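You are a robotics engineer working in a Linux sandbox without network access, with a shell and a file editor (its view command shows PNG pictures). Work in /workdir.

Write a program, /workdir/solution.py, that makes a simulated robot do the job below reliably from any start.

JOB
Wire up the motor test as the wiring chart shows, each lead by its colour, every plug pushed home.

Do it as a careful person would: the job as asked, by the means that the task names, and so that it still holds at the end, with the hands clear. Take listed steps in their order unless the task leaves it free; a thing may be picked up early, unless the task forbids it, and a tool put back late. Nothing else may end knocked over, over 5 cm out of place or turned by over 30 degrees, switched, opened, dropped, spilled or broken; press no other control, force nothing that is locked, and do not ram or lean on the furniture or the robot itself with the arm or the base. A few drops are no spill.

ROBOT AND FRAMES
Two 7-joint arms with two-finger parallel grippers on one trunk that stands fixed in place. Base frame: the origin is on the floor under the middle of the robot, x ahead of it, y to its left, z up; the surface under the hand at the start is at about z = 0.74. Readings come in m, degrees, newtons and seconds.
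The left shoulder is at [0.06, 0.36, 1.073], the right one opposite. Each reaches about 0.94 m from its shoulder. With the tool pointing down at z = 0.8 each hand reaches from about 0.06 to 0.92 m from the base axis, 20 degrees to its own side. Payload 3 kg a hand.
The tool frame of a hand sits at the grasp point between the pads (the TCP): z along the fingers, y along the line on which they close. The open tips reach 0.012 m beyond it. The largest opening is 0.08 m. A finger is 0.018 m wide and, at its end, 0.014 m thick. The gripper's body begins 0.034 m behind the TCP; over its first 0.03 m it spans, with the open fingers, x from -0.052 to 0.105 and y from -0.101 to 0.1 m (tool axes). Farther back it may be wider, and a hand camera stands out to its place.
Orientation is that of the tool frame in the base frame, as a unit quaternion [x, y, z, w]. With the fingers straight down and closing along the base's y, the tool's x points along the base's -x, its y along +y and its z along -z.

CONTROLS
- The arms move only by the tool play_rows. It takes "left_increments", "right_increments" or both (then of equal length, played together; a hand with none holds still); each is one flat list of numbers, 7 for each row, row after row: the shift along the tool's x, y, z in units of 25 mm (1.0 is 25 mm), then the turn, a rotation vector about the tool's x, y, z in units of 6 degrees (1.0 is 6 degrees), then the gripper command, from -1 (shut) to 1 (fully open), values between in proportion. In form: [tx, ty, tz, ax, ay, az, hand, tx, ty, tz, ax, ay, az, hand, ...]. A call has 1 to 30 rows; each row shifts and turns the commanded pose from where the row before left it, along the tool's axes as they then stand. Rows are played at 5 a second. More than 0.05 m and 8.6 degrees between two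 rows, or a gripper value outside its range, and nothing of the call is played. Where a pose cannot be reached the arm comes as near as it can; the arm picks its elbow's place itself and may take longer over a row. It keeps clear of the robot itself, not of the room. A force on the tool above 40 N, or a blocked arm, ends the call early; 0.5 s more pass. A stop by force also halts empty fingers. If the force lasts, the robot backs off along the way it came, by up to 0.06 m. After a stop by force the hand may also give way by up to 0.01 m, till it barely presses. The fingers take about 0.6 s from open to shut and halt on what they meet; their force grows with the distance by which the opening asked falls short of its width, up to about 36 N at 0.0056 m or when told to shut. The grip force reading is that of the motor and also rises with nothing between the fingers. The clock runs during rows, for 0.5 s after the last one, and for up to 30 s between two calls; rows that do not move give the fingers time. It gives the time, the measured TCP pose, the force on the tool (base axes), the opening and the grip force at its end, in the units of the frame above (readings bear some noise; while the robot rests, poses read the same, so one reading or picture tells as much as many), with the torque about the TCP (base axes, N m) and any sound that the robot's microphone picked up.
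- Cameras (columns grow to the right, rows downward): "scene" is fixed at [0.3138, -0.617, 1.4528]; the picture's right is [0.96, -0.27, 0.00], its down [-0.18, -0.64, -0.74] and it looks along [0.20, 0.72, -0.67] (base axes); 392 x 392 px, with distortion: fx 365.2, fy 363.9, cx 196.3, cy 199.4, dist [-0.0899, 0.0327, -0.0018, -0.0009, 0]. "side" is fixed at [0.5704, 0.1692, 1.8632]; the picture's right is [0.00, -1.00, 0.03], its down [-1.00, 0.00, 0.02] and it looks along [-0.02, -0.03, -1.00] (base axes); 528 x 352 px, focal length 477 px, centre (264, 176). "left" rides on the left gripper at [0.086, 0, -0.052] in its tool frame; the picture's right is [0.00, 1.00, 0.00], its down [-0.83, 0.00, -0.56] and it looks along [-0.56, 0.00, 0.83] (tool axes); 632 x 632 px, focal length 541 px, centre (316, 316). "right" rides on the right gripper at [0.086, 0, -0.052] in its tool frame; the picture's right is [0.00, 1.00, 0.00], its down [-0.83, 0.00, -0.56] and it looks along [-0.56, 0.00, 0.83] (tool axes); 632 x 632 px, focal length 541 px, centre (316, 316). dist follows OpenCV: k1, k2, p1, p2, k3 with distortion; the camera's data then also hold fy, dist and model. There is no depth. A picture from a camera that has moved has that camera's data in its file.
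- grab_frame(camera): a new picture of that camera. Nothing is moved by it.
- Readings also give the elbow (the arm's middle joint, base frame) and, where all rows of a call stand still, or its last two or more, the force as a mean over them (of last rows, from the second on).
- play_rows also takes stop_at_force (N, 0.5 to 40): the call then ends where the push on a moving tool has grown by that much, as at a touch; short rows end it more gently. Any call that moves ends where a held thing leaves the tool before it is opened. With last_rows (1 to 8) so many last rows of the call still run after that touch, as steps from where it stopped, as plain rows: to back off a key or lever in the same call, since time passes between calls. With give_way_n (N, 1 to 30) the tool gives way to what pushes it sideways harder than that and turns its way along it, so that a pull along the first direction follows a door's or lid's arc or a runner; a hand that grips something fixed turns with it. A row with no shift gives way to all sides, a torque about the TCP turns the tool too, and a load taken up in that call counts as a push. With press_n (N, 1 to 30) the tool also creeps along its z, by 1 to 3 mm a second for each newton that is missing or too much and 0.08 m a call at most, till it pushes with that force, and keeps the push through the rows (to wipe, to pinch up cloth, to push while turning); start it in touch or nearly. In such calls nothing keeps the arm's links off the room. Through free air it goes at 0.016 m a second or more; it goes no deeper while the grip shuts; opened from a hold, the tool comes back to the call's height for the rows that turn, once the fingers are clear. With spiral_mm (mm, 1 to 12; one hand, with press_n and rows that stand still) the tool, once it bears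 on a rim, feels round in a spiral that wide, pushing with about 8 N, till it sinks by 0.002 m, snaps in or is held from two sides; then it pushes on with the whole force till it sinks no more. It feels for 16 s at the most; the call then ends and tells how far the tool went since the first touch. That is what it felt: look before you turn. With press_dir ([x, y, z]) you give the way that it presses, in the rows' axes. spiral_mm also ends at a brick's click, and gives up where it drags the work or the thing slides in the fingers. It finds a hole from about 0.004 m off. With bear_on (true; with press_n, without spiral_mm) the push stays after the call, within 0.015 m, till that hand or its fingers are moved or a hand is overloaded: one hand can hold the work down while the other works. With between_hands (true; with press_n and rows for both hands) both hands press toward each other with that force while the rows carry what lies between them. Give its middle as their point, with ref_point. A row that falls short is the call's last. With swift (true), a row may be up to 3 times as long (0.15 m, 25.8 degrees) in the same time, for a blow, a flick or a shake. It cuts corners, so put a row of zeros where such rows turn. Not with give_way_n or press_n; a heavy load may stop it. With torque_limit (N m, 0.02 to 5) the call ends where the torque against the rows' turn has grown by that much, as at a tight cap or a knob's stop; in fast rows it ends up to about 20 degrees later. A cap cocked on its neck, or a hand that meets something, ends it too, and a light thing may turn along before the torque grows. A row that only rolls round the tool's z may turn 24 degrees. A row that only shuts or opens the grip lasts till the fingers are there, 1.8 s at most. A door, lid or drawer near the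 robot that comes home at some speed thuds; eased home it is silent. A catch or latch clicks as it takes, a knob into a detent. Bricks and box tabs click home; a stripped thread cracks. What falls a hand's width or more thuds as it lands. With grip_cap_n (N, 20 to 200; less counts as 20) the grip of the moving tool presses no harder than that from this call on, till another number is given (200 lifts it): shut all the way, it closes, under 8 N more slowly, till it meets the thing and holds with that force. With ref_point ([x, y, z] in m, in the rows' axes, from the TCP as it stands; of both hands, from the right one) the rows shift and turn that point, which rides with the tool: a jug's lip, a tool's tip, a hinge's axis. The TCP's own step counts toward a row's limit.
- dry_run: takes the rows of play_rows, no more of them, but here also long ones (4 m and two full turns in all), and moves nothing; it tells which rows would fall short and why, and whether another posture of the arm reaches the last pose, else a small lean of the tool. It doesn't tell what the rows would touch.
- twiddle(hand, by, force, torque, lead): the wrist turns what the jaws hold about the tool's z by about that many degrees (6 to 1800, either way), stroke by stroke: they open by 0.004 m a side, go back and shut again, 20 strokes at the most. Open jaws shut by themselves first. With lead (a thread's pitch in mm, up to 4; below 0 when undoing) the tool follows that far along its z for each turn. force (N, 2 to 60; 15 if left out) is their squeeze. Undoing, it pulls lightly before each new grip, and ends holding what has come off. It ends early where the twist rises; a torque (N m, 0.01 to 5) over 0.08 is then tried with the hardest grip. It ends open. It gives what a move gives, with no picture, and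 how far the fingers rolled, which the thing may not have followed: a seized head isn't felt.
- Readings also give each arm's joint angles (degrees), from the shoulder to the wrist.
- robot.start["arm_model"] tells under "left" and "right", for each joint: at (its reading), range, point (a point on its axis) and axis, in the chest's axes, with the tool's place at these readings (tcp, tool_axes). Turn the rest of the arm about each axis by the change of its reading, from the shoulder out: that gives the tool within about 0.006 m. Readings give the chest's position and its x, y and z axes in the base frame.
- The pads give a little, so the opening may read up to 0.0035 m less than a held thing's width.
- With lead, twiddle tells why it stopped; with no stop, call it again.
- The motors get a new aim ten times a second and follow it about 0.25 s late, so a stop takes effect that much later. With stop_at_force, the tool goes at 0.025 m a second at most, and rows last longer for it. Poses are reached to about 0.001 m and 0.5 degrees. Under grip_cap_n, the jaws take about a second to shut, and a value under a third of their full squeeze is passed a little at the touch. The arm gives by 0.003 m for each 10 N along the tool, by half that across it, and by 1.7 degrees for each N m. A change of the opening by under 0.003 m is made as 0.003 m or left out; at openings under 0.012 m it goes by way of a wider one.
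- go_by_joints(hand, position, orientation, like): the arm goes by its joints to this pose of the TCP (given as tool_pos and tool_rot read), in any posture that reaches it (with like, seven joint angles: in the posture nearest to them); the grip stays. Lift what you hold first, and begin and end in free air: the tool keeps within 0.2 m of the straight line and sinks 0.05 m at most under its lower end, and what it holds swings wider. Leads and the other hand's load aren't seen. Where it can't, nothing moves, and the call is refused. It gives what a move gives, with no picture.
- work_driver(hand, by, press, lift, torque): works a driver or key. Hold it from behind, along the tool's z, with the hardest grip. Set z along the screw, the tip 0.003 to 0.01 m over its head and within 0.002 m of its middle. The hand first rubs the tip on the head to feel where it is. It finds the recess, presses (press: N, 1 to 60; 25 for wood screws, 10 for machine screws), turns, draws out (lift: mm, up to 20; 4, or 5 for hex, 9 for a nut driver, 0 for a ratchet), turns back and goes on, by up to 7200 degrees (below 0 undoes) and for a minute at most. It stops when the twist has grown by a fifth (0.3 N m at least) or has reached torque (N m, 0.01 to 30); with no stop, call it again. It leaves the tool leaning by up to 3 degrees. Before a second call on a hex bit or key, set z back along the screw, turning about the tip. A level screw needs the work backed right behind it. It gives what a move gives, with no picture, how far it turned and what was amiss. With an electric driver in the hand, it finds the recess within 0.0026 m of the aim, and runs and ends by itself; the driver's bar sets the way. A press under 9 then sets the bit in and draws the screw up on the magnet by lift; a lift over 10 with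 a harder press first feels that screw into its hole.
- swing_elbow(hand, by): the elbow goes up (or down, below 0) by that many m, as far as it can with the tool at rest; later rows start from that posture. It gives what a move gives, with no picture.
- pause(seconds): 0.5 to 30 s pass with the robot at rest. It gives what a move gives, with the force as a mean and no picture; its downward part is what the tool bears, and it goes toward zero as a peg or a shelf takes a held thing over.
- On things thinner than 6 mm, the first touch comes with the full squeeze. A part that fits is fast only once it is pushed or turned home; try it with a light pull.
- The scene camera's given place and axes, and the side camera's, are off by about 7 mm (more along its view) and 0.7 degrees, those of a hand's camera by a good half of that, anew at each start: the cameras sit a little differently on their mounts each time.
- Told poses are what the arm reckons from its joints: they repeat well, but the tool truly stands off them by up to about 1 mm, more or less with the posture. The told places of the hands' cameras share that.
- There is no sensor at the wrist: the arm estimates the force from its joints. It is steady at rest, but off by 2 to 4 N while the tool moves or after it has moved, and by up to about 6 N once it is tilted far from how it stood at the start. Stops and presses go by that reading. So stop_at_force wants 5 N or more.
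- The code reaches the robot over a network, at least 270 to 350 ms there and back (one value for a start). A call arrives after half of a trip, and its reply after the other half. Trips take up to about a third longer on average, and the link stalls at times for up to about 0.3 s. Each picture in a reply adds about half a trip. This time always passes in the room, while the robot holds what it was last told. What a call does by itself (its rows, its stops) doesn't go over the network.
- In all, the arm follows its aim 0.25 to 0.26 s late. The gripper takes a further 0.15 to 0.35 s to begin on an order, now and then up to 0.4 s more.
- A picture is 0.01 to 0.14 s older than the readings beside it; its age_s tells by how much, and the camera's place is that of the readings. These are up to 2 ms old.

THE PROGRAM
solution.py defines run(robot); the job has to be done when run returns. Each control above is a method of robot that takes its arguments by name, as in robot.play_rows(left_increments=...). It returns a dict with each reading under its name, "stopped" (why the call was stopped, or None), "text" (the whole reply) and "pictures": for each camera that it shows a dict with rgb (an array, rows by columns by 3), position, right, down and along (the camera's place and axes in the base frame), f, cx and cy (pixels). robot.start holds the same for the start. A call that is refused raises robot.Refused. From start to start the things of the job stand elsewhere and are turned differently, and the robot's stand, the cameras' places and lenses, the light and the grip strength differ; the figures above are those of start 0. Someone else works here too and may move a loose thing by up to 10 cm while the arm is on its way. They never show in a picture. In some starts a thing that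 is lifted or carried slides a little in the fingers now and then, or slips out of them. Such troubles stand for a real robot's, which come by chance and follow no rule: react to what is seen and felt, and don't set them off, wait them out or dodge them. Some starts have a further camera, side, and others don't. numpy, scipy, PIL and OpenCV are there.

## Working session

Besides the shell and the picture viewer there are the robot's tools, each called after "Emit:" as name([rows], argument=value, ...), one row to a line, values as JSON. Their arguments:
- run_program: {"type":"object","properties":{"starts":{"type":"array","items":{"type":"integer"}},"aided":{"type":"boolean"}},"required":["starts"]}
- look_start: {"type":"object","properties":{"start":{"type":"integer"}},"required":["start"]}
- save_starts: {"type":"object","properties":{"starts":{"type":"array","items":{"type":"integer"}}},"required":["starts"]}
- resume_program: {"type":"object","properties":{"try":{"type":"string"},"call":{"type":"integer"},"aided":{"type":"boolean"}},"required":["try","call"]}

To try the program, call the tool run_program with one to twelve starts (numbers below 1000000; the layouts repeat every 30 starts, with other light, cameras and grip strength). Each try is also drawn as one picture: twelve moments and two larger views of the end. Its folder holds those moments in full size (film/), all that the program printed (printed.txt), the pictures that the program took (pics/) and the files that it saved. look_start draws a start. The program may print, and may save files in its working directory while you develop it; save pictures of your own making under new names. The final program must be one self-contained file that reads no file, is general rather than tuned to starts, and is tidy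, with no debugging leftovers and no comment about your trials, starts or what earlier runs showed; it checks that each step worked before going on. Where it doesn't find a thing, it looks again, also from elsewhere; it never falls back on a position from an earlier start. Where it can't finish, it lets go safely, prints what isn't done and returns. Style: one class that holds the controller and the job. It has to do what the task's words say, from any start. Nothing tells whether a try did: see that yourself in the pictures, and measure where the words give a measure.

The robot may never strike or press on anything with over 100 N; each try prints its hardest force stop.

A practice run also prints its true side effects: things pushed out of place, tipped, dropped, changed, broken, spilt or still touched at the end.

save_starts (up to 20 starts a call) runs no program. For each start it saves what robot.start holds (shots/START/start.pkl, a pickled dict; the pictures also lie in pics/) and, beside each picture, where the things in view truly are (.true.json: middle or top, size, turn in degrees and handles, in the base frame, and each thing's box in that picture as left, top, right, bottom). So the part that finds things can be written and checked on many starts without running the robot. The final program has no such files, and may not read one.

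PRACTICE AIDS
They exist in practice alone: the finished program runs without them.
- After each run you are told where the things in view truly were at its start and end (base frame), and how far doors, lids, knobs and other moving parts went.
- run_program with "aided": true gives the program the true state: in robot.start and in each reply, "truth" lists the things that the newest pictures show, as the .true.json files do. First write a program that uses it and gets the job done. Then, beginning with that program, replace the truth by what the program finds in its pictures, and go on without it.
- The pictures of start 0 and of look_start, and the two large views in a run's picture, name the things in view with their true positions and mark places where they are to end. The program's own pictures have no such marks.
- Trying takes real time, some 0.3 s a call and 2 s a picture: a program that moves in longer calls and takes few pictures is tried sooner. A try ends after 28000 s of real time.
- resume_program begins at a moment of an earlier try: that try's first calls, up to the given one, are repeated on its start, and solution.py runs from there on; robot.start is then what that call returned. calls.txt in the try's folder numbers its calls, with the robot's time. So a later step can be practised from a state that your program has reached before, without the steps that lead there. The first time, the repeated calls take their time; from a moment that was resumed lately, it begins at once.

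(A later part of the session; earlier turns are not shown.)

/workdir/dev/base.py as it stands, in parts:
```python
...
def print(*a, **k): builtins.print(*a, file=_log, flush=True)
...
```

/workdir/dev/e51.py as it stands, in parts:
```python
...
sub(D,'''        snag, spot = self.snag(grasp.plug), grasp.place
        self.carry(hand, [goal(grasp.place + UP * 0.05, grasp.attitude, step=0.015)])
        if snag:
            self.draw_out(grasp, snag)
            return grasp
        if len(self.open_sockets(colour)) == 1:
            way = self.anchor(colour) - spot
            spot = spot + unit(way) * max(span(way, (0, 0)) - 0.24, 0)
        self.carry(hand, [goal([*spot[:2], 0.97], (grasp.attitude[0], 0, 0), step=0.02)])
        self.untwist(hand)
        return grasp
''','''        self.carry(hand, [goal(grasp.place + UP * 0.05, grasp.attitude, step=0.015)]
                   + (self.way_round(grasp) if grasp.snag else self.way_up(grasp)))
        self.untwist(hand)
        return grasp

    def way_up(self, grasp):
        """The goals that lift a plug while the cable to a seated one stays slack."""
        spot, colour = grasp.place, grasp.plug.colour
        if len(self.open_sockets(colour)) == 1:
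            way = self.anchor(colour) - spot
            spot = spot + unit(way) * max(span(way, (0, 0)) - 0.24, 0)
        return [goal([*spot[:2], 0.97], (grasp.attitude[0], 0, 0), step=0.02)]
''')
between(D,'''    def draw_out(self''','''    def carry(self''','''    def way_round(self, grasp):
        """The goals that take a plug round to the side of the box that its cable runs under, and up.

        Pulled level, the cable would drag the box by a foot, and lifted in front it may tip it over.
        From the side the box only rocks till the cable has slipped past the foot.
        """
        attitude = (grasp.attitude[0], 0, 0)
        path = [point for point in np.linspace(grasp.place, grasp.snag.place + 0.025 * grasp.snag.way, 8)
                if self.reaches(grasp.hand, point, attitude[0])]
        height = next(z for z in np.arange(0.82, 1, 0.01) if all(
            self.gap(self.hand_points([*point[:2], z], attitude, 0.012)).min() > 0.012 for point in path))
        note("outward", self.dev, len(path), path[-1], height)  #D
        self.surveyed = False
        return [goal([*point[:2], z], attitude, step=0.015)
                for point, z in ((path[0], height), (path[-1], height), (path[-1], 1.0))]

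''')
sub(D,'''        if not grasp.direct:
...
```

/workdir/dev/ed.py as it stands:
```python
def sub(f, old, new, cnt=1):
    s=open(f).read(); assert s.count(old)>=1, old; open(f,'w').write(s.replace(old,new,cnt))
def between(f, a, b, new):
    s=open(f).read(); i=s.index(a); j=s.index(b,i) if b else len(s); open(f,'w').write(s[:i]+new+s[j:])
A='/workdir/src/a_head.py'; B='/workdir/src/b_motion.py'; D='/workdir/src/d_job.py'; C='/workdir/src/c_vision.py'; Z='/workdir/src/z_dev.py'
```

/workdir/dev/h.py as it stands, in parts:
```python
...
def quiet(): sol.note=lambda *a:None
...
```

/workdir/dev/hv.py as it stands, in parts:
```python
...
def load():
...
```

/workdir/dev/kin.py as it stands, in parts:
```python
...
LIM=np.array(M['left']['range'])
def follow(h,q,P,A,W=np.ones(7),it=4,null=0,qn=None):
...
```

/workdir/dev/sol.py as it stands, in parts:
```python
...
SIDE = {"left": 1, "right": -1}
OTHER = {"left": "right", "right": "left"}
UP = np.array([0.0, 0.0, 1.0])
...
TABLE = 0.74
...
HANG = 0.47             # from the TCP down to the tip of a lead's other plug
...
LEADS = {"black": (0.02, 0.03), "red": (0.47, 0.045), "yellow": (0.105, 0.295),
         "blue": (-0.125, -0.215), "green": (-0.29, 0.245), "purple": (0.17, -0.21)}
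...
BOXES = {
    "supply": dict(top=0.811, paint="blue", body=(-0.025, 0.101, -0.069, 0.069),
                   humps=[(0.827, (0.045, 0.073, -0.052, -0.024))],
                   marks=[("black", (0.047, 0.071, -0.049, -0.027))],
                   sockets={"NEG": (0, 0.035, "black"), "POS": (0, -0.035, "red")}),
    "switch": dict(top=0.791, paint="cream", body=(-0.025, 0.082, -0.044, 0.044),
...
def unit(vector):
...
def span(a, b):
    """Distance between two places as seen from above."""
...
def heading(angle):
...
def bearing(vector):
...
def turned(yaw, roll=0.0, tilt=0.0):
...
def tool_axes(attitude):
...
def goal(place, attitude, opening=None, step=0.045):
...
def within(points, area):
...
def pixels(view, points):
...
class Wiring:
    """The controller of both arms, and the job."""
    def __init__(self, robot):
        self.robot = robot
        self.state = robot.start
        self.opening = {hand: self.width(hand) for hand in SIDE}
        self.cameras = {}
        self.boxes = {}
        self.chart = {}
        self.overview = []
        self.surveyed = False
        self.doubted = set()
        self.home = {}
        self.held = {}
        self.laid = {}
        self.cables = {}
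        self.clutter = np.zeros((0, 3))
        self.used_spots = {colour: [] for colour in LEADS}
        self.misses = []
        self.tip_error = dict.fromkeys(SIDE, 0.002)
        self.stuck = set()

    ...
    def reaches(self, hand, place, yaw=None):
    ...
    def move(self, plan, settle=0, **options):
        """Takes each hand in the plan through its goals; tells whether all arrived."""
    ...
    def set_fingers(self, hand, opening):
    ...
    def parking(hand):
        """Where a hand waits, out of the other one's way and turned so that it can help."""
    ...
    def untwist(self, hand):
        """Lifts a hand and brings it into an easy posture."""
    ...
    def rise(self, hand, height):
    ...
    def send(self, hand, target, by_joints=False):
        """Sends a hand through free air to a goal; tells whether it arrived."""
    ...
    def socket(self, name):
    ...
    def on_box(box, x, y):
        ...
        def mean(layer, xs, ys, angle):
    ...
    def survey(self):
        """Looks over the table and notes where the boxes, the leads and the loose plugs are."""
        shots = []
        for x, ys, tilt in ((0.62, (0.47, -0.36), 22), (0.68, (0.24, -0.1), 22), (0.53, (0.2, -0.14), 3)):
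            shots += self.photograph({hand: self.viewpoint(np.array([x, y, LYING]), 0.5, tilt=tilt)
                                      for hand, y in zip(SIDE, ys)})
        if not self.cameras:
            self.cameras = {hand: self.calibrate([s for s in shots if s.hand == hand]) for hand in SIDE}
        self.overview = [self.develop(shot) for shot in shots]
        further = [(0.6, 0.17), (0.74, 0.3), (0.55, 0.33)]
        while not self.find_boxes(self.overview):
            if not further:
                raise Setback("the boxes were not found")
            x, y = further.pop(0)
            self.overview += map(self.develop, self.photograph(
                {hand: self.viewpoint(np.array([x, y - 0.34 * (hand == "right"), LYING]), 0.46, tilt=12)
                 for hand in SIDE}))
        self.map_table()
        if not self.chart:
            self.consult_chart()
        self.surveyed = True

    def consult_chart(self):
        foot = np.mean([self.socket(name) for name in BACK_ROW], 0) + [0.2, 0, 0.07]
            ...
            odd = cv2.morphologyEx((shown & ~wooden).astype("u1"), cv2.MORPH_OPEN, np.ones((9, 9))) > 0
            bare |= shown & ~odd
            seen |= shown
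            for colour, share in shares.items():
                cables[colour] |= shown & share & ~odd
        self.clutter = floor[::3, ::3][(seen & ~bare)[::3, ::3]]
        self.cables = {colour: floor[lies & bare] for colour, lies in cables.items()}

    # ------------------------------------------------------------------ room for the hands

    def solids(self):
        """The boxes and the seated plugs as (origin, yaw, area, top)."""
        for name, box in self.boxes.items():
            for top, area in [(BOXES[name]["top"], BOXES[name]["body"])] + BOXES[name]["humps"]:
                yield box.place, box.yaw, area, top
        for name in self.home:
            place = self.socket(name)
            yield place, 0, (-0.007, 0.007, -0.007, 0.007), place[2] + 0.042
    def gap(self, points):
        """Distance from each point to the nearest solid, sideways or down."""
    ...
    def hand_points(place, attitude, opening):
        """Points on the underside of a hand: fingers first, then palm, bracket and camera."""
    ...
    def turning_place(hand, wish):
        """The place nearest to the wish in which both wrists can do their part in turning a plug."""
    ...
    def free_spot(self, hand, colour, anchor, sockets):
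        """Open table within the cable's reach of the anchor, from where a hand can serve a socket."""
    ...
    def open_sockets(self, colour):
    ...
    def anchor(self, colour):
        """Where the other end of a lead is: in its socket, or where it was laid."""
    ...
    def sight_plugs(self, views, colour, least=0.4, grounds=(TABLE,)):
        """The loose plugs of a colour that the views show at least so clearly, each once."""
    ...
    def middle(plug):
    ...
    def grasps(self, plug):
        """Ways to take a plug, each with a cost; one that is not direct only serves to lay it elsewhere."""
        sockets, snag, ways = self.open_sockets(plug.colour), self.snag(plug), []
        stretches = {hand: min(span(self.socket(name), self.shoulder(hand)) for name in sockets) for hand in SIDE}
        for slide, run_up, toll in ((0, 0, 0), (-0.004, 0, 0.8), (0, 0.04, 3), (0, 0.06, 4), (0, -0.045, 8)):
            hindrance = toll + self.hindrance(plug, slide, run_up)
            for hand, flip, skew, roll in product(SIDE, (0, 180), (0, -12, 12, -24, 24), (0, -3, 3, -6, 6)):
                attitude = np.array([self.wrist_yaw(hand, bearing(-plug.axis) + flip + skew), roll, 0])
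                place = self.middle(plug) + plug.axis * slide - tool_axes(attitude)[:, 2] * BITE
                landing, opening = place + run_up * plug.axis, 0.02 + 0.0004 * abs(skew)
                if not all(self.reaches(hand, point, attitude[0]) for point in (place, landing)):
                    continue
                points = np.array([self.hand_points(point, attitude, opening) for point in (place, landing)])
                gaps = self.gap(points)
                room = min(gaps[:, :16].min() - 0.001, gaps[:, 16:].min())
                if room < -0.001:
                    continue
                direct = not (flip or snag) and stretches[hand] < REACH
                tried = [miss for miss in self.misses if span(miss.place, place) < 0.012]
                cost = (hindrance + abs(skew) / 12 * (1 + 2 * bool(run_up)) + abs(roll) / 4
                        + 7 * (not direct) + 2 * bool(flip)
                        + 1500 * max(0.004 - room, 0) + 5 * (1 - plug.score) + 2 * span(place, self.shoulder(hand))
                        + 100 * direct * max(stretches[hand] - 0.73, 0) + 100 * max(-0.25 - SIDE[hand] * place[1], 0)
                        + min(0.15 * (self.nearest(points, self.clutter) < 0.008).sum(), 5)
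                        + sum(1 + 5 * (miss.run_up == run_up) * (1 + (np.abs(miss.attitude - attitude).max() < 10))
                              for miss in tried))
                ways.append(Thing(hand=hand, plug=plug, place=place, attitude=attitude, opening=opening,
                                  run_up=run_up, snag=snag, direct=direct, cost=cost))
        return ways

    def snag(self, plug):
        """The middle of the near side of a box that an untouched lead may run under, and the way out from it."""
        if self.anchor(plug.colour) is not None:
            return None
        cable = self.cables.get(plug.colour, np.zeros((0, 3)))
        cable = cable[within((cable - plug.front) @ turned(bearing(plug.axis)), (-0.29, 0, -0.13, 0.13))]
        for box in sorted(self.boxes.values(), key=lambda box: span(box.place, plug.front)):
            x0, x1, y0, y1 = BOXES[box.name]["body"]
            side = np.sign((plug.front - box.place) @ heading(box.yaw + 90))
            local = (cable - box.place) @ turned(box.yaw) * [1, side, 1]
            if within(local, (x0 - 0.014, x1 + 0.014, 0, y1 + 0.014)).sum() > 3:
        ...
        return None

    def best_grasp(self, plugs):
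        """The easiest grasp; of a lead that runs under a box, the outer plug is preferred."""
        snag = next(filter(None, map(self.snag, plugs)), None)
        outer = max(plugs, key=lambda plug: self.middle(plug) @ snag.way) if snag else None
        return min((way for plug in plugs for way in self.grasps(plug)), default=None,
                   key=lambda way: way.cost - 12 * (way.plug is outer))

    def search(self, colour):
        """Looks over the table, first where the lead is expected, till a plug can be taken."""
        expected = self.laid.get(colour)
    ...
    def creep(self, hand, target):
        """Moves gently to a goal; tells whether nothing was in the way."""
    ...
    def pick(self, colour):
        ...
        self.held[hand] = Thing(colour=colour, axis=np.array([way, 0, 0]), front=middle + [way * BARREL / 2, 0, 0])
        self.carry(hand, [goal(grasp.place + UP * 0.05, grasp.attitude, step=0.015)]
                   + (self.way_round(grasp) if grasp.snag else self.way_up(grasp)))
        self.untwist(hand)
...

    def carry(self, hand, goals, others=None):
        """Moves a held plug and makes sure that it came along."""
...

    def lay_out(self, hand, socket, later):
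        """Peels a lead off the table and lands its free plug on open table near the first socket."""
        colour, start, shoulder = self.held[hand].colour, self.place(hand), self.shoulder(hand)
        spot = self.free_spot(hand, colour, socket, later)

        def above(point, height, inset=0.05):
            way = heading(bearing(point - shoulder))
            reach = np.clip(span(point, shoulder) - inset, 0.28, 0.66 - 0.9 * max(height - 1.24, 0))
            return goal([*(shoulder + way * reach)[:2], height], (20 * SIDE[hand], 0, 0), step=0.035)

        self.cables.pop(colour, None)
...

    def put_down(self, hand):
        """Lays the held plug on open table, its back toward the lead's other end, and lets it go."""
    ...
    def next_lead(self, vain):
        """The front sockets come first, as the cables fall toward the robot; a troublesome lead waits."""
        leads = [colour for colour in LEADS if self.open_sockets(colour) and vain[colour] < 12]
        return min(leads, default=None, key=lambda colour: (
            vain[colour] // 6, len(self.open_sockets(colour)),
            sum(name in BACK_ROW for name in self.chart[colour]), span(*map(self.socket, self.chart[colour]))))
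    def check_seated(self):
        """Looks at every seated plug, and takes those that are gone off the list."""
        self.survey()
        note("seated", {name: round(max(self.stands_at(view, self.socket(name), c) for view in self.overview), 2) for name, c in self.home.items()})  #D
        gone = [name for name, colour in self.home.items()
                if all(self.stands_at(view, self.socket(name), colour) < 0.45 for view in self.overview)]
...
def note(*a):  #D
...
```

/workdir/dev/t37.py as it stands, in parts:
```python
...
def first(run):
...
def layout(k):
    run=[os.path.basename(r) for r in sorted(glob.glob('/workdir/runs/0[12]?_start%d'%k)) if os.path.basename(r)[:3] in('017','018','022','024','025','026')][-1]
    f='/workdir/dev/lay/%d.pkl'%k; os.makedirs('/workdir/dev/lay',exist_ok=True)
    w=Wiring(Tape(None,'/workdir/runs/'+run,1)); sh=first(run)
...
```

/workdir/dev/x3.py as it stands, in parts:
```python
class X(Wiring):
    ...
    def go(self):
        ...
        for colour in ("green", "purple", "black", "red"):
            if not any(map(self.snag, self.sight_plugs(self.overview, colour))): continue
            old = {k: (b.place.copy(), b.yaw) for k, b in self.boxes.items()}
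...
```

View /workdir/runs/030_start27/film.png

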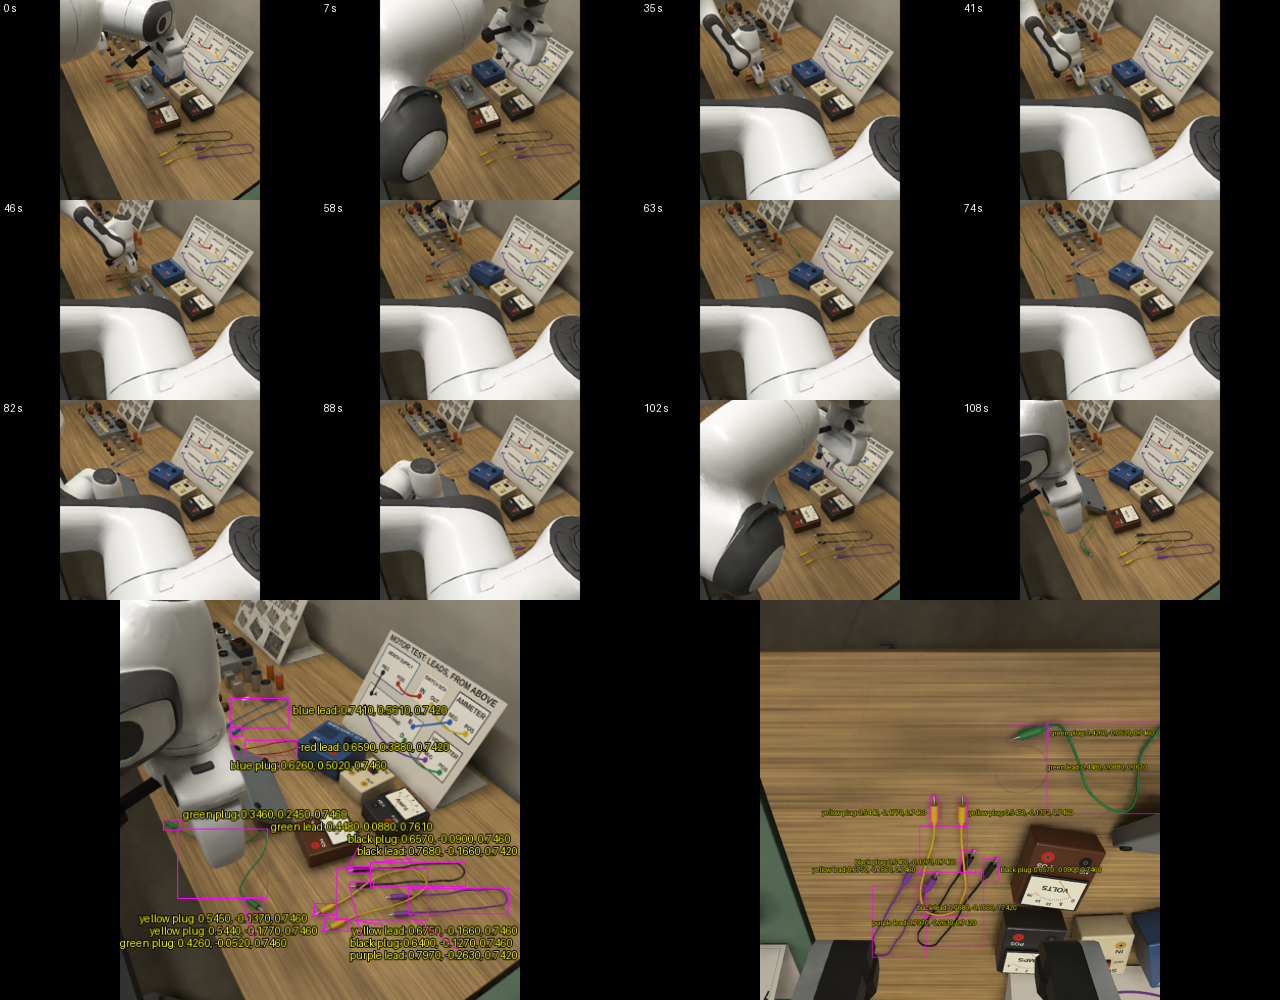

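```bash
cd /workdir/dev && grep -n "insert" ../runs/025_start17/log.txt | head -12; python3 - <<'E'
from h import *
quiet()
from t37 import layout
ims=[]
for k in (22,27):
    w=layout(k); b=w.boxes['stand']
    for v in w.overview:
        c=pixels(v,w.on_box(b,0,0)+UP*0.02)
        if 90<c[0]<540 and 60<c[1]<500:
            x,y=int(c[0]),int(c[1]); im=np.pad(np.clip(v.rgb,0,255).astype('u1')[...,::-1],((150,150),(150,150),(0,0)))[y+50:y+250,x:x+300]
            ims.append(cv2.resize(im,None,fx=2.2,fy=2.2,interpolation=cv2.INTER_CUBIC))
ims=ims[:6]
while len(ims)%2: ims.append(ims[0]*0)
cv2.imwrite('../v/a.png',np.vstack([np.hstack(ims[i:i+2]) for i in range(0,len(ims),2)]))
E
ls ../runs/030_start22/film ../runs/030_start22; grep -o '"name": *"[^"]*"' -h ../shots/*/pics/*.true.json 2>/dev/null | sort | uniq -c
```

```text
55: 31   74 insert stand D left yaw -160.0
96: 66  153 insert voltmeter POS left yaw -180.0
137: 98  228 insert voltmeter NEG right yaw 200.0
178:133  306 insert stand C right yaw 165.0
226:174  398 insert stand A left yaw 78.15052614975545
283:230  502 insert supply NEG left yaw -177.69549541977352
365:291  632 insert stand B right yaw -45.0
409:329  708 insert ammeter NEG right yaw 180.0
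452:363  786 insert supply POS left yaw -179.4217511924509
493:398  862 insert switch IN left yaw -180.0
542:438  949 insert ammeter POS right yaw 180.0
583:473 1023 insert switch OUT right yaw 180.0
../runs/030_start22:
calls.txt
film
film.png
log.txt
pics
printed.txt
solution.py
tape.pkl

../runs/030_start22/film:
00_0s.png
01_32s.png
02_50s.png
03_61s.png
04_73s.png
05_91s.png
06_107s.png
07_127s.png
08_144s.png
09_161s.png
10_192s.png
11_203s.png
    120 "name": "black lead"
    240 "name": "black plug"
    120 "name": "blue lead"
    240 "name": "blue plug"
    120 "name": "green lead"
    240 "name": "green plug"
    120 "name": "purple lead"
    120 "name": "red lead"
    240 "name": "red plug"
    120 "name": "yellow lead"
    240 "name": "yellow plug"
```

View /workdir/v/a.png

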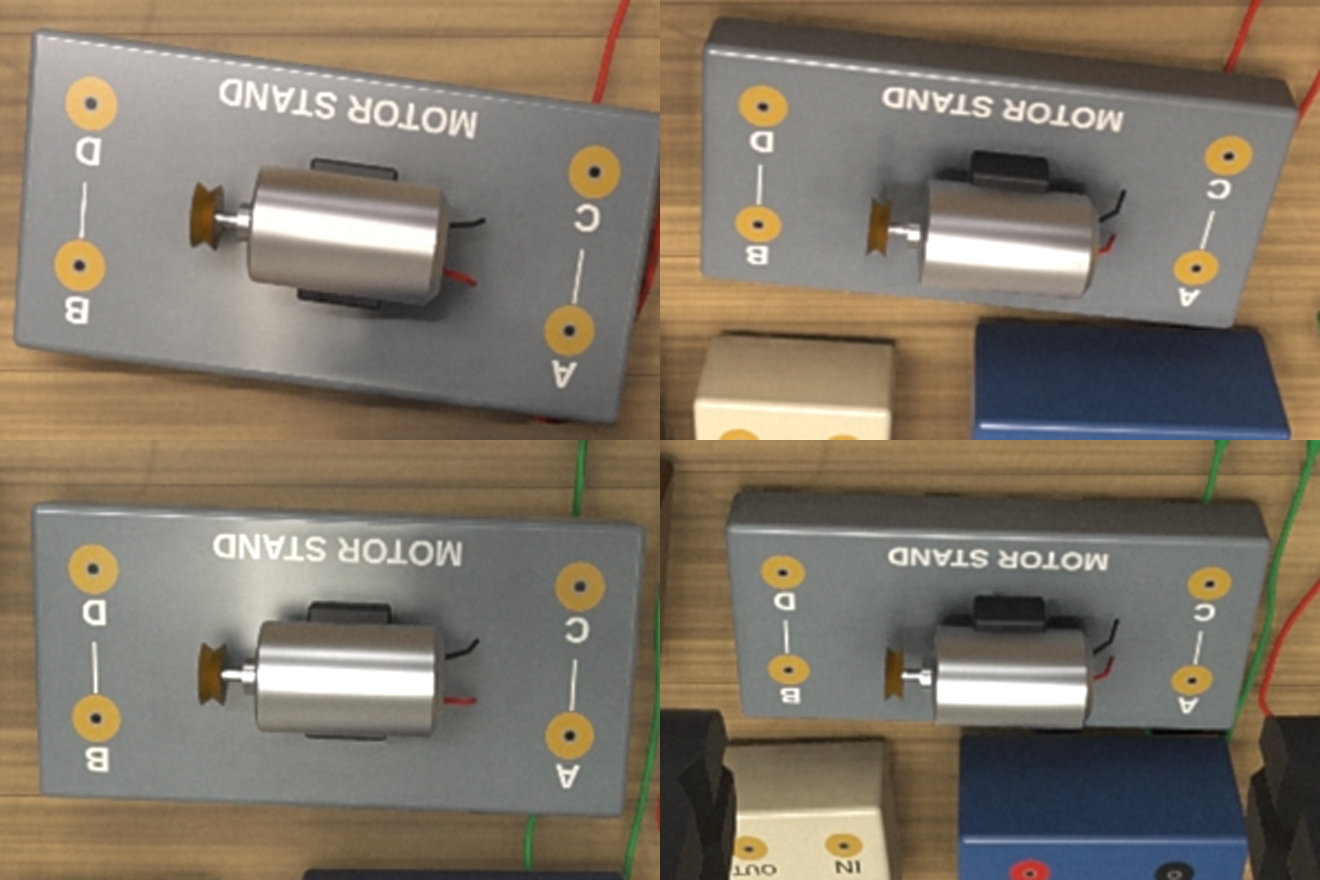

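```bash
cd /workdir/dev && python3 - <<'E'
from h import *
quiet()
from t37 import layout
ims=[]
for k in (22,27,12):
    w=layout(k); b=w.boxes['stand']
    for v in w.overview:
        c=pixels(v,w.on_box(b,0,0)+UP*0.02)
        if 60<c[0]<570 and 60<c[1]<500:
            x,y=int(c[0]),int(c[1]); im=np.pad(np.clip(v.rgb,0,255).astype('u1')[...,::-1],((150,150),(150,150),(0,0)))[y+90:y+210,x+70:x+230]
            im=cv2.resize(im,None,fx=3,fy=3,interpolation=cv2.INTER_CUBIC)
            for yy in (-0.032,0.036):
                P=np.array([w.on_box(b,0.005+0.021*np.cos(a),yy)+UP*(0.031+0.021*np.sin(a)) for a in np.linspace(0,6.28,24)])
                for p in (pixels(v,P)-[x-80,y-60]+0.5)*3: cv2.circle(im,(int(p[0]),int(p[1])),1,(0,255,0),-1)
            ims.append(im)
ims=ims[:9]
while len(ims)%3: ims.append(ims[0]*0)
cv2.imwrite('../v/a.png',np.vstack([np.hstack(ims[i:i+3]) for i in range(0,len(ims),3)]))
for k in range(30):
    c,bs=pickle.load(open('lay/%d.pkl'%k,'rb')); b=bs['stand']; p=Wiring.on_box(b,0.005,0.022); print(k,p[:2].round(2),round(b.yaw),round(span(p,(0.06,-0.36)),3),end=' | ')
E
sed -n 1,40p kin.py
```

```text
0 [0.57 0.18] 1 0.738 | 1 [0.56 0.12] -3 0.692 | 2 [0.62 0.13] -1 0.746 | 3 [0.56 0.05] -2 0.651 | 4 [0.62 0.18] 1 0.774 | 5 [0.6  0.02] -3 0.661 | 6 [0.52 0.22] 1 0.741 | 7 [0.62 0.12] -6 0.741 | 8 [0.51 0.11] -3 0.656 | 9 [0.56 0.03] 1 0.629 | 10 [0.61 0.06] 2 0.69 | 11 [0.61 0.02] 1 0.667 | 12 [0.57 0.13] 0 0.702 | 13 [0.61 0.07] -1 0.694 | 14 [0.57 0.07] -2 0.665 | 15 [0.62 0.02] -2 0.679 | 16 [0.52 0.03] 0 0.605 | 17 [0.5  0.17] -2 0.685 | 18 [0.56 0.12] -6 0.694 | 19 [0.57 0.22] -5 0.774 | 20 [0.63 0.23] -1 0.815 | 21 [0.57 0.13] 4 0.708 | 22 [0.58 0.23] -7 0.785 | 23 [0.52 0.13] 0 0.668 | 24 [0.52 0.18] 0 0.706 | 25 [0.61 0.07] 5 0.701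 | 26 [0.61 0.08] -2 0.706 | 27 [0.67 0.23] -2 0.848 | 28 [0.57 0.12] 0 0.701 | 29 [0.68 0.01] -1 0.722 | import pickle, numpy as np
from scipy.spatial.transform import Rotation as R
M=pickle.load(open('/workdir/shots/0/start.pkl','rb'))['arm_model']
CH=np.array([0,0,1.073])
def rot(a,t):
    K=np.array([[0,-a[2],a[1]],[a[2],0,-a[0]],[-a[1],a[0],0]]); return np.eye(3)+np.sin(t)*K+(1-np.cos(t))*K@K
def fk(h,q):
    m=M[h]; Rm=np.eye(3); t=np.zeros(3); ax=[];pt=[]
    for a,p,q0,qi in zip(m['axis'],m['point'],m['at'],q):
        a=np.array(a)/np.linalg.norm(a);p=np.array(p)
        ax.append(Rm@a); pt.append(Rm@p+t)
        r=rot(a,np.radians(qi-q0)); t=t+Rm@(p-r@p); Rm=Rm@r
    P=Rm@np.array(m['tcp'])+t; A=Rm@np.array(m['tool_axes']).T
    ax=np.array(ax);pt=np.array(pt)
    J=np.vstack([np.cross(ax,P-pt).T,ax.T])
    return P+CH,A,J,pt+CH
LIM=np.array(M['left']['range'])
def follow(h,q,P,A,W=np.ones(7),it=4,null=0,qn=None):
    q=np.array(q,float)
    for k in range(it):
        p,a,J,_=fk(h,q); e=np.concatenate([P-p,R.from_matrix(A@a.T).as_rotvec()])
        w=W.copy()
        for _ in range(3):
            Jw=J*w; Ji=w[:,None]*Jw.T@np.linalg.inv(Jw@Jw.T+1e-5*np.eye(6))
            d=np.degrees(Ji@e)
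            if null and k==0: d+=(np.eye(7)-Ji@J)@(null*(qn-q))
            bad=((q+d<LIM[:,0])|(q+d>LIM[:,1]))&(w>0)
            if not bad.any(): break
            w[bad]=0
        q=np.clip(q+d*min(1,30/(np.abs(d).max()+1e-9)),LIM[:,0],LIM[:,1])
    p,a,_,_=fk(h,q)
    return q,np.linalg.norm(P-p),np.degrees(np.linalg.norm(R.from_matrix(A@a.T).as_rotvec()))
def rows(h,q,flat,**kw):
    P,A,_,_=fk(h,q)
    for r in np.reshape(flat,(-1,7)):
        P=P+A@r[:3]*0.025; A=A@R.from_rotvec(r[3:6]*6,degrees=True).as_matrix()
        q,e,ea=follow(h,q,P,A,**kw)
    return q,e,ea
```

View /workdir/v/a.png

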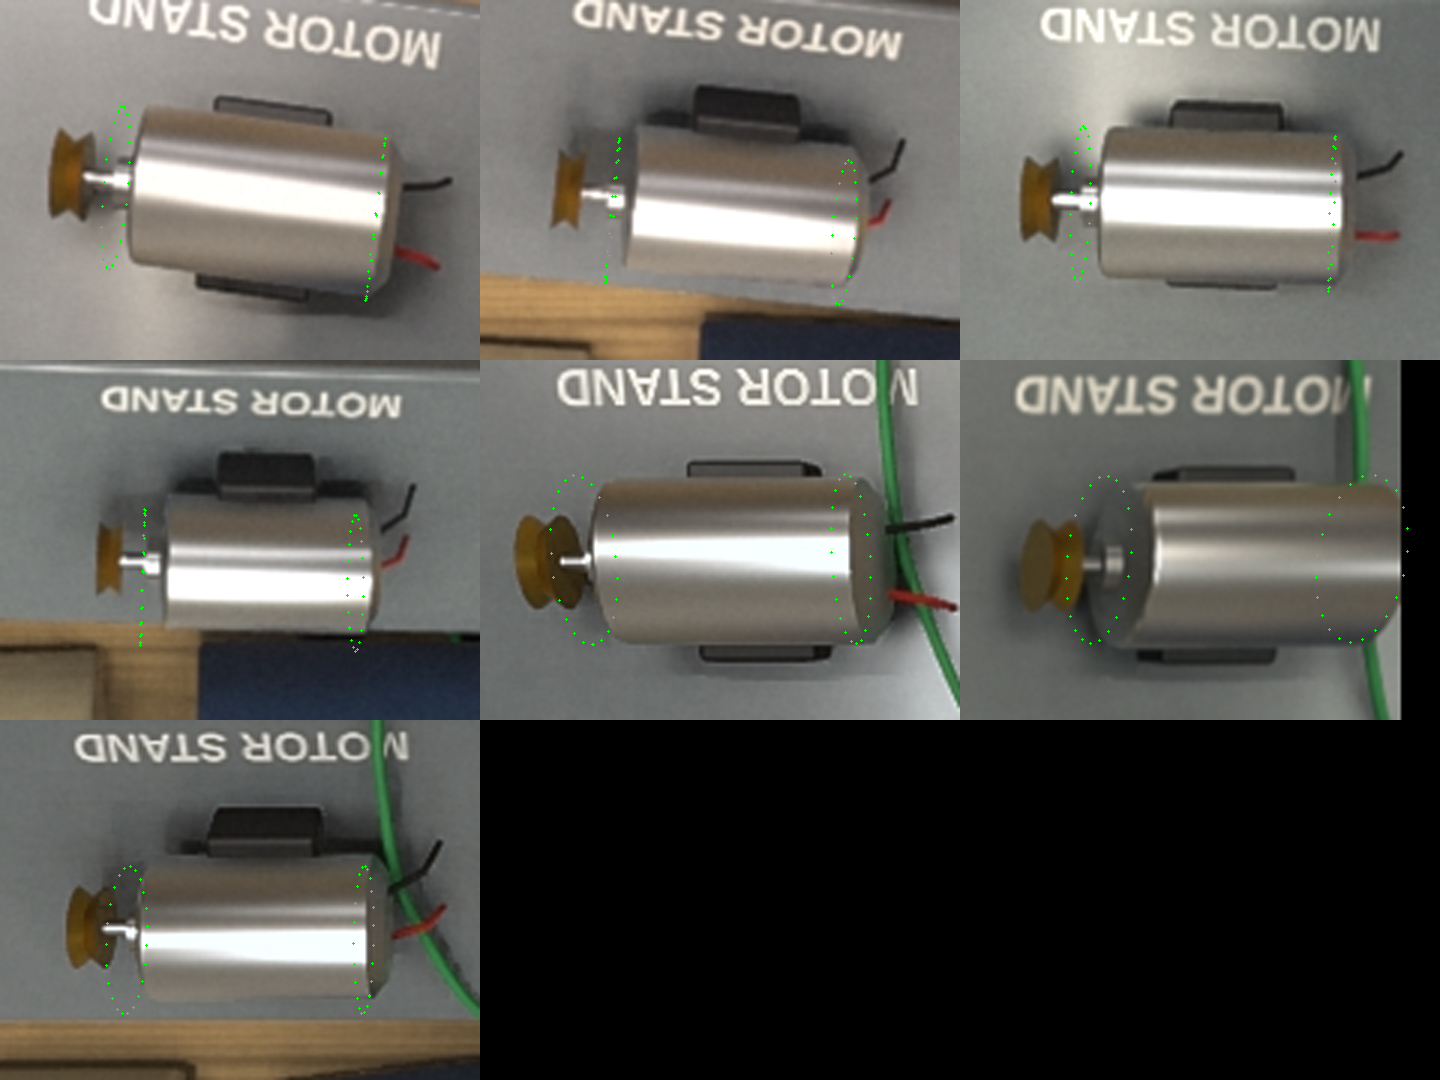

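```bash
cd /workdir/dev && python3 - <<'E'
from h import *
import kin
for P in ((0.67,0.235),(0.63,0.235),(0.58,0.235),(0.5,0.17),(0.68,0.01),(0.52,0.03)):
  for att in ((88,0,-25),(88,10,-25),(88,-10,-25),(-92,0,25),(88,0,-15)):
    o=[]
    for z in (0.803,0.87,0.97):
        Pp=np.array([*P,z]); sw=bearing(Pp-np.array([0.06,-0.36,0])); q=np.array([sw,0,0,130,0,50,sw-att[0]],float)
        q,e,ea=kin.follow('right',q,Pp,tool_axes(att),it=60); o.append((round(e*1000),round(ea),q.round().astype(int).tolist() if z<0.81 else ''))
    print(P,att,o)
print(kin.LIM.T)
E
```

```text
(0.67, 0.235) (88, 0, -25) [(0, 0, [39, 77, 6, 40, 16, 48, -58]), (0, 0, ''), (0, 0, '')]
(0.67, 0.235) (88, 10, -25) [(16, 0, [36, 81, 13, 31, 15, 60, -55]), (10, 0, ''), (12, 0, '')]
(0.67, 0.235) (88, -10, -25) [(0, 0, [40, 70, 6, 55, 11, 32, -58]), (0, 0, ''), (0, 0, '')]
(0.67, 0.235) (-92, 0, 25) [(0, 0, [44, 77, -7, 38, 31, 50, 118]), (0, 0, ''), (0, 0, '')]
(0.67, 0.235) (88, 0, -15) [(13, 0, [41, 82, 4, 27, 8, 61, -50]), (8, 0, ''), (12, 0, '')]
(0.63, 0.235) (88, 0, -25) [(0, 0, [40, 65, 7, 62, 19, 37, -59]), (0, 0, ''), (0, 0, '')]
(0.63, 0.235) (88, 10, -25) [(0, 0, [39, 71, 7, 49, 23, 52, -58]), (0, 0, ''), (0, 0, '')]
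(0.63, 0.235) (88, -10, -25) [(0, 0, [41, 62, 7, 70, 12, 24, -57]), (0, 0, ''), (0, 0, '')]
(0.63, 0.235) (-92, 0, 25) [(0, 0, [47, 65, -4, 61, 33, 40, 115]), (0, 0, ''), (0, 0, '')]
(0.63, 0.235) (88, 0, -15) [(0, 0, [43, 69, 3, 51, 10, 50, -50]), (0, 0, ''), (0, 0, '')]
(0.58, 0.235) (88, 0, -25) [(0, 0, [41, 57, 9, 77, 20, 29, -60]), (0, 0, ''), (0, 0, '')]
(0.58, 0.235) (88, 10, -25) [(0, 0, [40, 60, 8, 69, 26, 42, -61]), (0, 0, ''), (0, 0, '')]
(0.58, 0.235) (88, -10, -25) [(0, 0, [43, 55, 7, 83, 12, 17, -55]), (0, 0, ''), (0, 0, '')]
(0.58, 0.235) (-92, 0, 25) [(0, 0, [49, 57, -2, 76, 34, 32, 113]), (0, 0, ''), (0, 0, '')]
(0.58, 0.235) (88, 0, -15) [(0, 0, [45, 59, 3, 70, 11, 40, -49]), (0, 0, ''), (0, 0, '')]
(0.5, 0.17) (88, 0, -25) [(0, 0, [38, 42, 13, 106, 29, 15, -69]), (0, 0, ''), (0, 0, '')]
(0.5, 0.17) (88, 10, -25) [(0, 0, [36, 43, 13, 101, 34, 28, -70]), (0, 0, ''), (0, 0, '')]
(0.5, 0.17) (88, -10, -25) [(0, 0, [40, 42, 12, 111, 18, 3, -61]), (0, 0, ''), (0, 0, '')]
(0.5, 0.17) (-92, 0, 25) [(0, 0, [40, 42, 12, 106, 32, 16, 110]), (0, 0, ''), (0, 0, '')]
(0.5, 0.17) (88, 0, -15) [(0, 0, [44, 42, 6, 103, 14, 25, -52]), (0, 0, ''), (0, 0, '')]
(0.68, 0.01) (88, 0, -25) [(0, 0, [19, 48, 11, 93, 28, 31, -85]), (0, 0, ''), (0, 0, '')]
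(0.68, 0.01) (88, 10, -25) [(0, 0, [21, 50, 7, 85, 31, 46, -82]), (0, 0, ''), (0, 0, '')]
(0.68, 0.01) (88, -10, -25) [(0, 0, [19, 46, 13, 99, 27, 17, -89]), (0, 0, ''), (0, 0, '')]
(0.68, 0.01) (-92, 0, 25) [(0, 0, [20, 48, 11, 93, 28, 31, 95]), (0, 0, ''), (0, 0, '')]
(0.68, 0.01) (88, 0, -15) [(0, 0, [25, 48, 5, 90, 16, 36, -73]), (0, 0, ''), (0, 0, '')]
(0.52, 0.03) (88, 0, -25) [(0, 0, [24, 33, 17, 122, 44, 14, -93]), (0, 0, ''), (0, 0, '')]
(0.52, 0.03) (88, 10, -25) [(0, 0, [25, 34, 13, 117, 42, 28, -88]), (0, 0, ''), (0, 0, '')]
(0.52, 0.03) (88, -10, -25) [(0, 0, [16, 35, 27, 126, 35, -2, -90]), (0, 0, ''), (0, 0, '')]
(0.52, 0.03) (-92, 0, 25) [(0, 0, [24, 33, 17, 122, 44, 14, 87]), (0, 0, ''), (0, 0, '')]
(0.52, 0.03) (88, 0, -15) [(0, 0, [32, 32, 8, 121, 22, 19, -70]), (0, 0, ''), (0, 0, '')]
[[-164.  -99. -164.    6. -164.  -33. -209.]
 [ 164.   99.  164.  174.  164.  179.  119.]]
```

```bash
cd /workdir && cat > dev/e52.py <<'E'
from ed import *
sub(B,'''        self.cables = {}
''','''        self.cables = {}
        self.snags = {}
''')
sub(D,'''            self.consult_chart()
        self.surveyed = True
''','''            self.consult_chart()
        self.snags = {colour: self.find_snag(colour) for colour in LEADS if self.anchor(colour) is None}
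        self.surveyed = True
''')
sub(D,'''    # ------------------------------------------------------------------ room for the hands
''','''    def find_snag(self, colour):
        """If a lead may run under boxes: their names, their side, and a place there from which to lift it."""
        for plug in self.sight_plugs(self.overview, colour, 0.3):
            cable, places = self.cables[colour], {}
            cable = cable[within((cable - plug.front) @ turned(bearing(plug.axis)), (-0.29, 0, -0.13, 0.13))]
            side = np.sign(plug.front[1] - np.mean([box.place[1] for box in self.boxes.values()]))
            for name, box in self.boxes.items():
                x0, x1, _, y1 = BOXES[name]["body"]
                local = (cable - box.place) @ turned(box.yaw) * [1, side, 1]
                if within(local, (x0 - 0.014, x1 + 0.014, 0, y1 + 0.014)).sum() > 3:
                    places[name] = self.on_box(box, (x0 + x1) / 2, side * (y1 + 0.06))
            if places:
                return Thing(boxes=set(places), side=side, place=max(places.values(), key=lambda p: p[0]))
        return None

    def under_stand(self, colour):
        """Whether the stand may be on this lead, and is still bare, so that a hand can raise it."""
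        return not self.home and bool(self.snags.get(colour)) and "stand" in self.snags[colour].boxes

    # ------------------------------------------------------------------ room for the hands
''')
between(D,'''    def snag(self, plug):''','''    def search(self''','''    def best_grasp(self, plugs):
        """The easiest grasp; of a lead that runs under a box, the outer plug is preferred."""
        snag = plugs and self.snags.get(plugs[0].colour)
        outer = max(plugs, key=lambda plug: snag.side * self.middle(plug)[1]) if snag else None
        return min((way for plug in plugs for way in self.grasps(plug)), default=None,
                   key=lambda way: way.cost - 12 * (way.plug is outer))

''')
sub(D,'''self.open_sockets(plug.colour), self.snag(plug), []''','''self.open_sockets(plug.colour), self.snags.get(plug.colour), []''')
sub(D,'''+ 7 * (not direct) + 2 * bool(flip)''','''+ 7 * (not direct) + 2 * bool(flip) + 10 * bool(snag and snag.side != SIDE[hand])''')
between(D,'''        self.carry(hand, [goal(grasp.place + UP * 0.05, grasp.attitude, step=0.015)]
''','''    def carry(self''','''        self.carry(hand, [goal(grasp.place + UP * 0.05, grasp.attitude, step=0.015)])
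        if grasp.snag:
            self.draw_out(hand, grasp.snag)
        else:
            self.lift(hand)
        return grasp

    def hanging(self, hand, point, height, inset=0.05):
        """The goal in which a lead's other plug hangs this high, as near over a point as the arm allows."""
        shoulder, z = self.shoulder(hand), TABLE + HANG + height
        reach = np.clip(span(point, shoulder) - inset, 0.28, 0.66 - 0.9 * max(z - 1.24, 0))
        place = shoulder + reach * heading(bearing(point - shoulder))
        return goal([*place[:2], z], (20 * SIDE[hand], 0, 0), step=0.035)

    def lift(self, hand):
        """Lifts a plug: with a slack cable if the other one is seated, else till the lead hangs free."""
        colour, spot = self.held[hand].colour, self.place(hand)
        loose = len(self.open_sockets(colour)) == 2
        if not loose:
            way = self.anchor(colour) - spot
            spot = spot + unit(way) * max(span(way, (0, 0)) - 0.24, 0)
        self.carry(hand, [goal([*spot[:2], 0.97], (self.attitude(hand)[0], 0, 0), step=0.02)])
        self.untwist(hand)
        if loose:
            self.carry(hand, [self.hanging(hand, spot, 0, 0), self.hanging(hand, spot, 0.11)])

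    def draw_out(self, hand, snag):
        """Takes a plug round to the side of the box that its cable runs under, and lifts it there.

        Pulled level, the cable would drag the box by a foot. From the side a low box only rocks till
        the cable has slipped past; the stand could tip over, so the other hand holds it up.
        """
        helper, attitude = OTHER[hand], (self.attitude(hand)[0], 0, 0)
        path = [self.place(hand)] + [point for point in np.linspace(self.place(hand), snag.place, 8)
                                     if self.reaches(hand, point, attitude[0])]
        height = next(z for z in np.arange(0.85, 1, 0.01) if all(
            self.gap(self.hand_points([*point[:2], z], attitude, 0.012)).min() > 0.012 for point in path))
        note("outward", snag.boxes, len(path), path[-1], height)  #D
        self.surveyed = False
        self.carry(hand, [goal([*point[:2], height], attitude, step=0.02) for point in (path[0], path[-1])])
        if not self.under_stand(self.held[hand].colour) or snag.side != SIDE[hand]:
            return self.lift(hand)
        stand = self.boxes["stand"]
        grip = goal(self.on_box(stand, 0.005, 0.006 + 0.02 * snag.side) + UP * 0.029,
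                    (stand.yaw + 90 * snag.side, 0, -25), step=0.006)
        try:
            if (self.send(helper, goal(grip.place + UP * 0.045, grip.attitude, 0.07))
                    and self.creep(helper, grip) and self.set_fingers(helper, 0) > 0.03):
                self.move({helper: [goal(grip.place + UP * 0.022, grip.attitude, step=0.006)]})
            self.lift(hand)
        finally:
            if self.opening[helper] == 0:
                self.move({helper: [grip]})
                self.set_fingers(helper, 0.07)
            self.rise(helper, 0.97)
            self.send(helper, self.parking(helper))

''')
between(D,'''    def lay_out(self''','''    def put_down''','''    def lay_out(self, hand, socket, later):
        """Lands the free plug of a hanging lead on open table near the first socket."""
        colour = self.held[hand].colour
        spot = self.laid[colour] = self.free_spot(hand, colour, socket, later)
        self.cables.pop(colour, None)
        self.snags.pop(colour, None)
        self.carry(hand, [self.hanging(hand, spot, 0.11), self.hanging(hand, spot, 0.01)])
        return self.turning_place(hand, spot + 0.17 * heading(bearing(socket - spot)))

''')
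sub(D,'''        """The front sockets come first, as the cables fall toward the robot; a troublesome lead waits."""''','''        """Chooses the next lead; a troublesome one waits.

        One that is under the stand is freed first. Then come the front sockets, as cables fall toward the robot.
        """''')
sub(D,'''vain[colour] // 6, len(self.open_sockets(colour)),''','''vain[colour] // 6, len(self.open_sockets(colour)), not self.under_stand(colour),''')
E
cd dev && python3 e52.py && cd .. && python3 build.py lib && python3 - <<'E'
s=open('/workdir/dev/x3.py').read()
s=s.replace('''if not any(map(self.snag, self.sight_plugs(self.overview, colour))): continue''','''if not self.under_stand(colour): continue''')
s=s.replace('''        self.survey()
        for colour in''','''        self.survey()
        note("SNAGS", {c: s.boxes for c, s in self.snags.items() if s})
        for colour in''')
open('/workdir/dev/x3.py','w').write(s)
E
cat dev/sol.py dev/x3.py > solution.py
```

```text
1646 lines
```

Emit:
run_program(starts=[22,27], aided=true)

```text
start 22: the program ran to its end; ended at 105 s after 48 calls; force stops 1, the hardest at 50 N; side effects: none; picture: runs/031_start22/film.png
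truly, at the start (base frame, m): red lead middle [0.553, 0.321, 0.742]; red plug middle [0.432, 0.379, 0.746], turned -107.0 degrees; red plug middle [0.42, 0.34, 0.746], turned -107.0 degrees; yellow lead middle [0.768, -0.337, 0.742]; yellow plug middle [0.644, -0.285, 0.746], turned -104.0 degrees; yellow plug middle [0.634, -0.324, 0.746], turned -104.0 degrees; blue lead middle [0.672, 0.52, 0.742]; blue plug middle [0.557, 0.59, 0.746], turned -113.0 degrees; blue plug middle [0.541, 0.553, 0.746], turned -113.0 degrees; black lead middle [0.75, -0.094, 0.743]; black plug middle [0.615, -0.1, 0.746], turned -78.0 degrees; black plug middle [0.624, -0.141, 0.746], turned -81.0 degrees; green lead middle [0.79, 0.438, 0.742]; green plug middle [0.658, 0.413, 0.746], turned -71.0 degrees; green plug middle [0.672, 0.375, 0.746], turned -71.0 degrees; purple lead middle [0.657, -0.14, 0.742]
truly, at the end (base frame, m): red lead middle [0.598, 0.318, 0.763]; red plug middle [0.644, 0.371, 0.746], turned -151.0 degrees; red plug middle [0.501, 0.296, 0.751], turned 134.0 degrees; yellow lead middle [0.768, -0.337, 0.742]; yellow plug middle [0.644, -0.285, 0.746], turned -104.0 degrees; yellow plug middle [0.634, -0.324, 0.746], turned -104.0 degrees; blue lead middle [0.672, 0.52, 0.742]; blue plug middle [0.557, 0.59, 0.746], turned -113.0 degrees; blue plug middle [0.541, 0.553, 0.746], turned -113.0 degrees; black lead middle [0.75, -0.094, 0.743]; black plug middle [0.615, -0.1, 0.746], turned -78.0 degrees; black plug middle [0.624, -0.141, 0.746], turned -81.0 degrees; green lead middle [0.792, 0.439, 0.742]; green plug middle [0.658, 0.413, 0.746], turned -71.0 degrees; green plug middle [0.675, 0.376, 0.746], turned -70.0 degrees; purple lead middle [0.657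, -0.14, 0.742]

start 27: the program ran to its end; ended at 151 s after 75 calls; force stops 0; side effects: none; picture: runs/031_start27/film.png
truly, at the start (base frame, m): red lead middle [0.66, 0.39, 0.742]; red plug middle [0.537, 0.444, 0.746], turned -105.0 degrees; red plug middle [0.527, 0.405, 0.746], turned -105.0 degrees; yellow lead middle [0.675, -0.166, 0.746]; yellow plug middle [0.545, -0.137, 0.746], turned -92.0 degrees; yellow plug middle [0.544, -0.177, 0.746], turned -92.0 degrees; blue lead middle [0.741, 0.561, 0.742]; blue plug middle [0.607, 0.537, 0.746], turned -62.0 degrees; blue plug middle [0.626, 0.502, 0.746], turned -62.0 degrees; black lead middle [0.768, -0.166, 0.742]; black plug middle [0.657, -0.09, 0.746], turned -115.0 degrees; black plug middle [0.64, -0.127, 0.746], turned -115.0 degrees; green lead middle [0.686, 0.323, 0.742]; green plug middle [0.555, 0.353, 0.746], turned -94.0 degrees; green plug middle [0.552, 0.312, 0.746], turned -94.0 degrees; purple lead middle [0.797, -0.263, 0.742]
truly, at the end (base frame, m): red lead middle [0.662, 0.4, 0.742]; red plug middle [0.537, 0.443, 0.746], turned -105.0 degrees; red plug middle [0.527, 0.405, 0.746], turned -105.0 degrees; yellow lead middle [0.675, -0.166, 0.746]; yellow plug middle [0.545, -0.137, 0.746], turned -92.0 degrees; yellow plug middle [0.544, -0.177, 0.746], turned -92.0 degrees; blue lead middle [0.741, 0.561, 0.742]; blue plug middle [0.607, 0.537, 0.746], turned -62.0 degrees; blue plug middle [0.626, 0.502, 0.746], turned -62.0 degrees; black lead middle [0.768, -0.166, 0.742]; black plug middle [0.657, -0.09, 0.746], turned -115.0 degrees; black plug middle [0.64, -0.127, 0.746], turned -115.0 degrees; green lead middle [0.407, 0.232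, 0.749]; green plug middle [0.386, 0.248, 0.749], turned 128.0 degrees; green plug middle [0.344, 0.062, 0.746], turned -61.0 degrees; purple lead middle [0.797, -0.263, 0.742]
```

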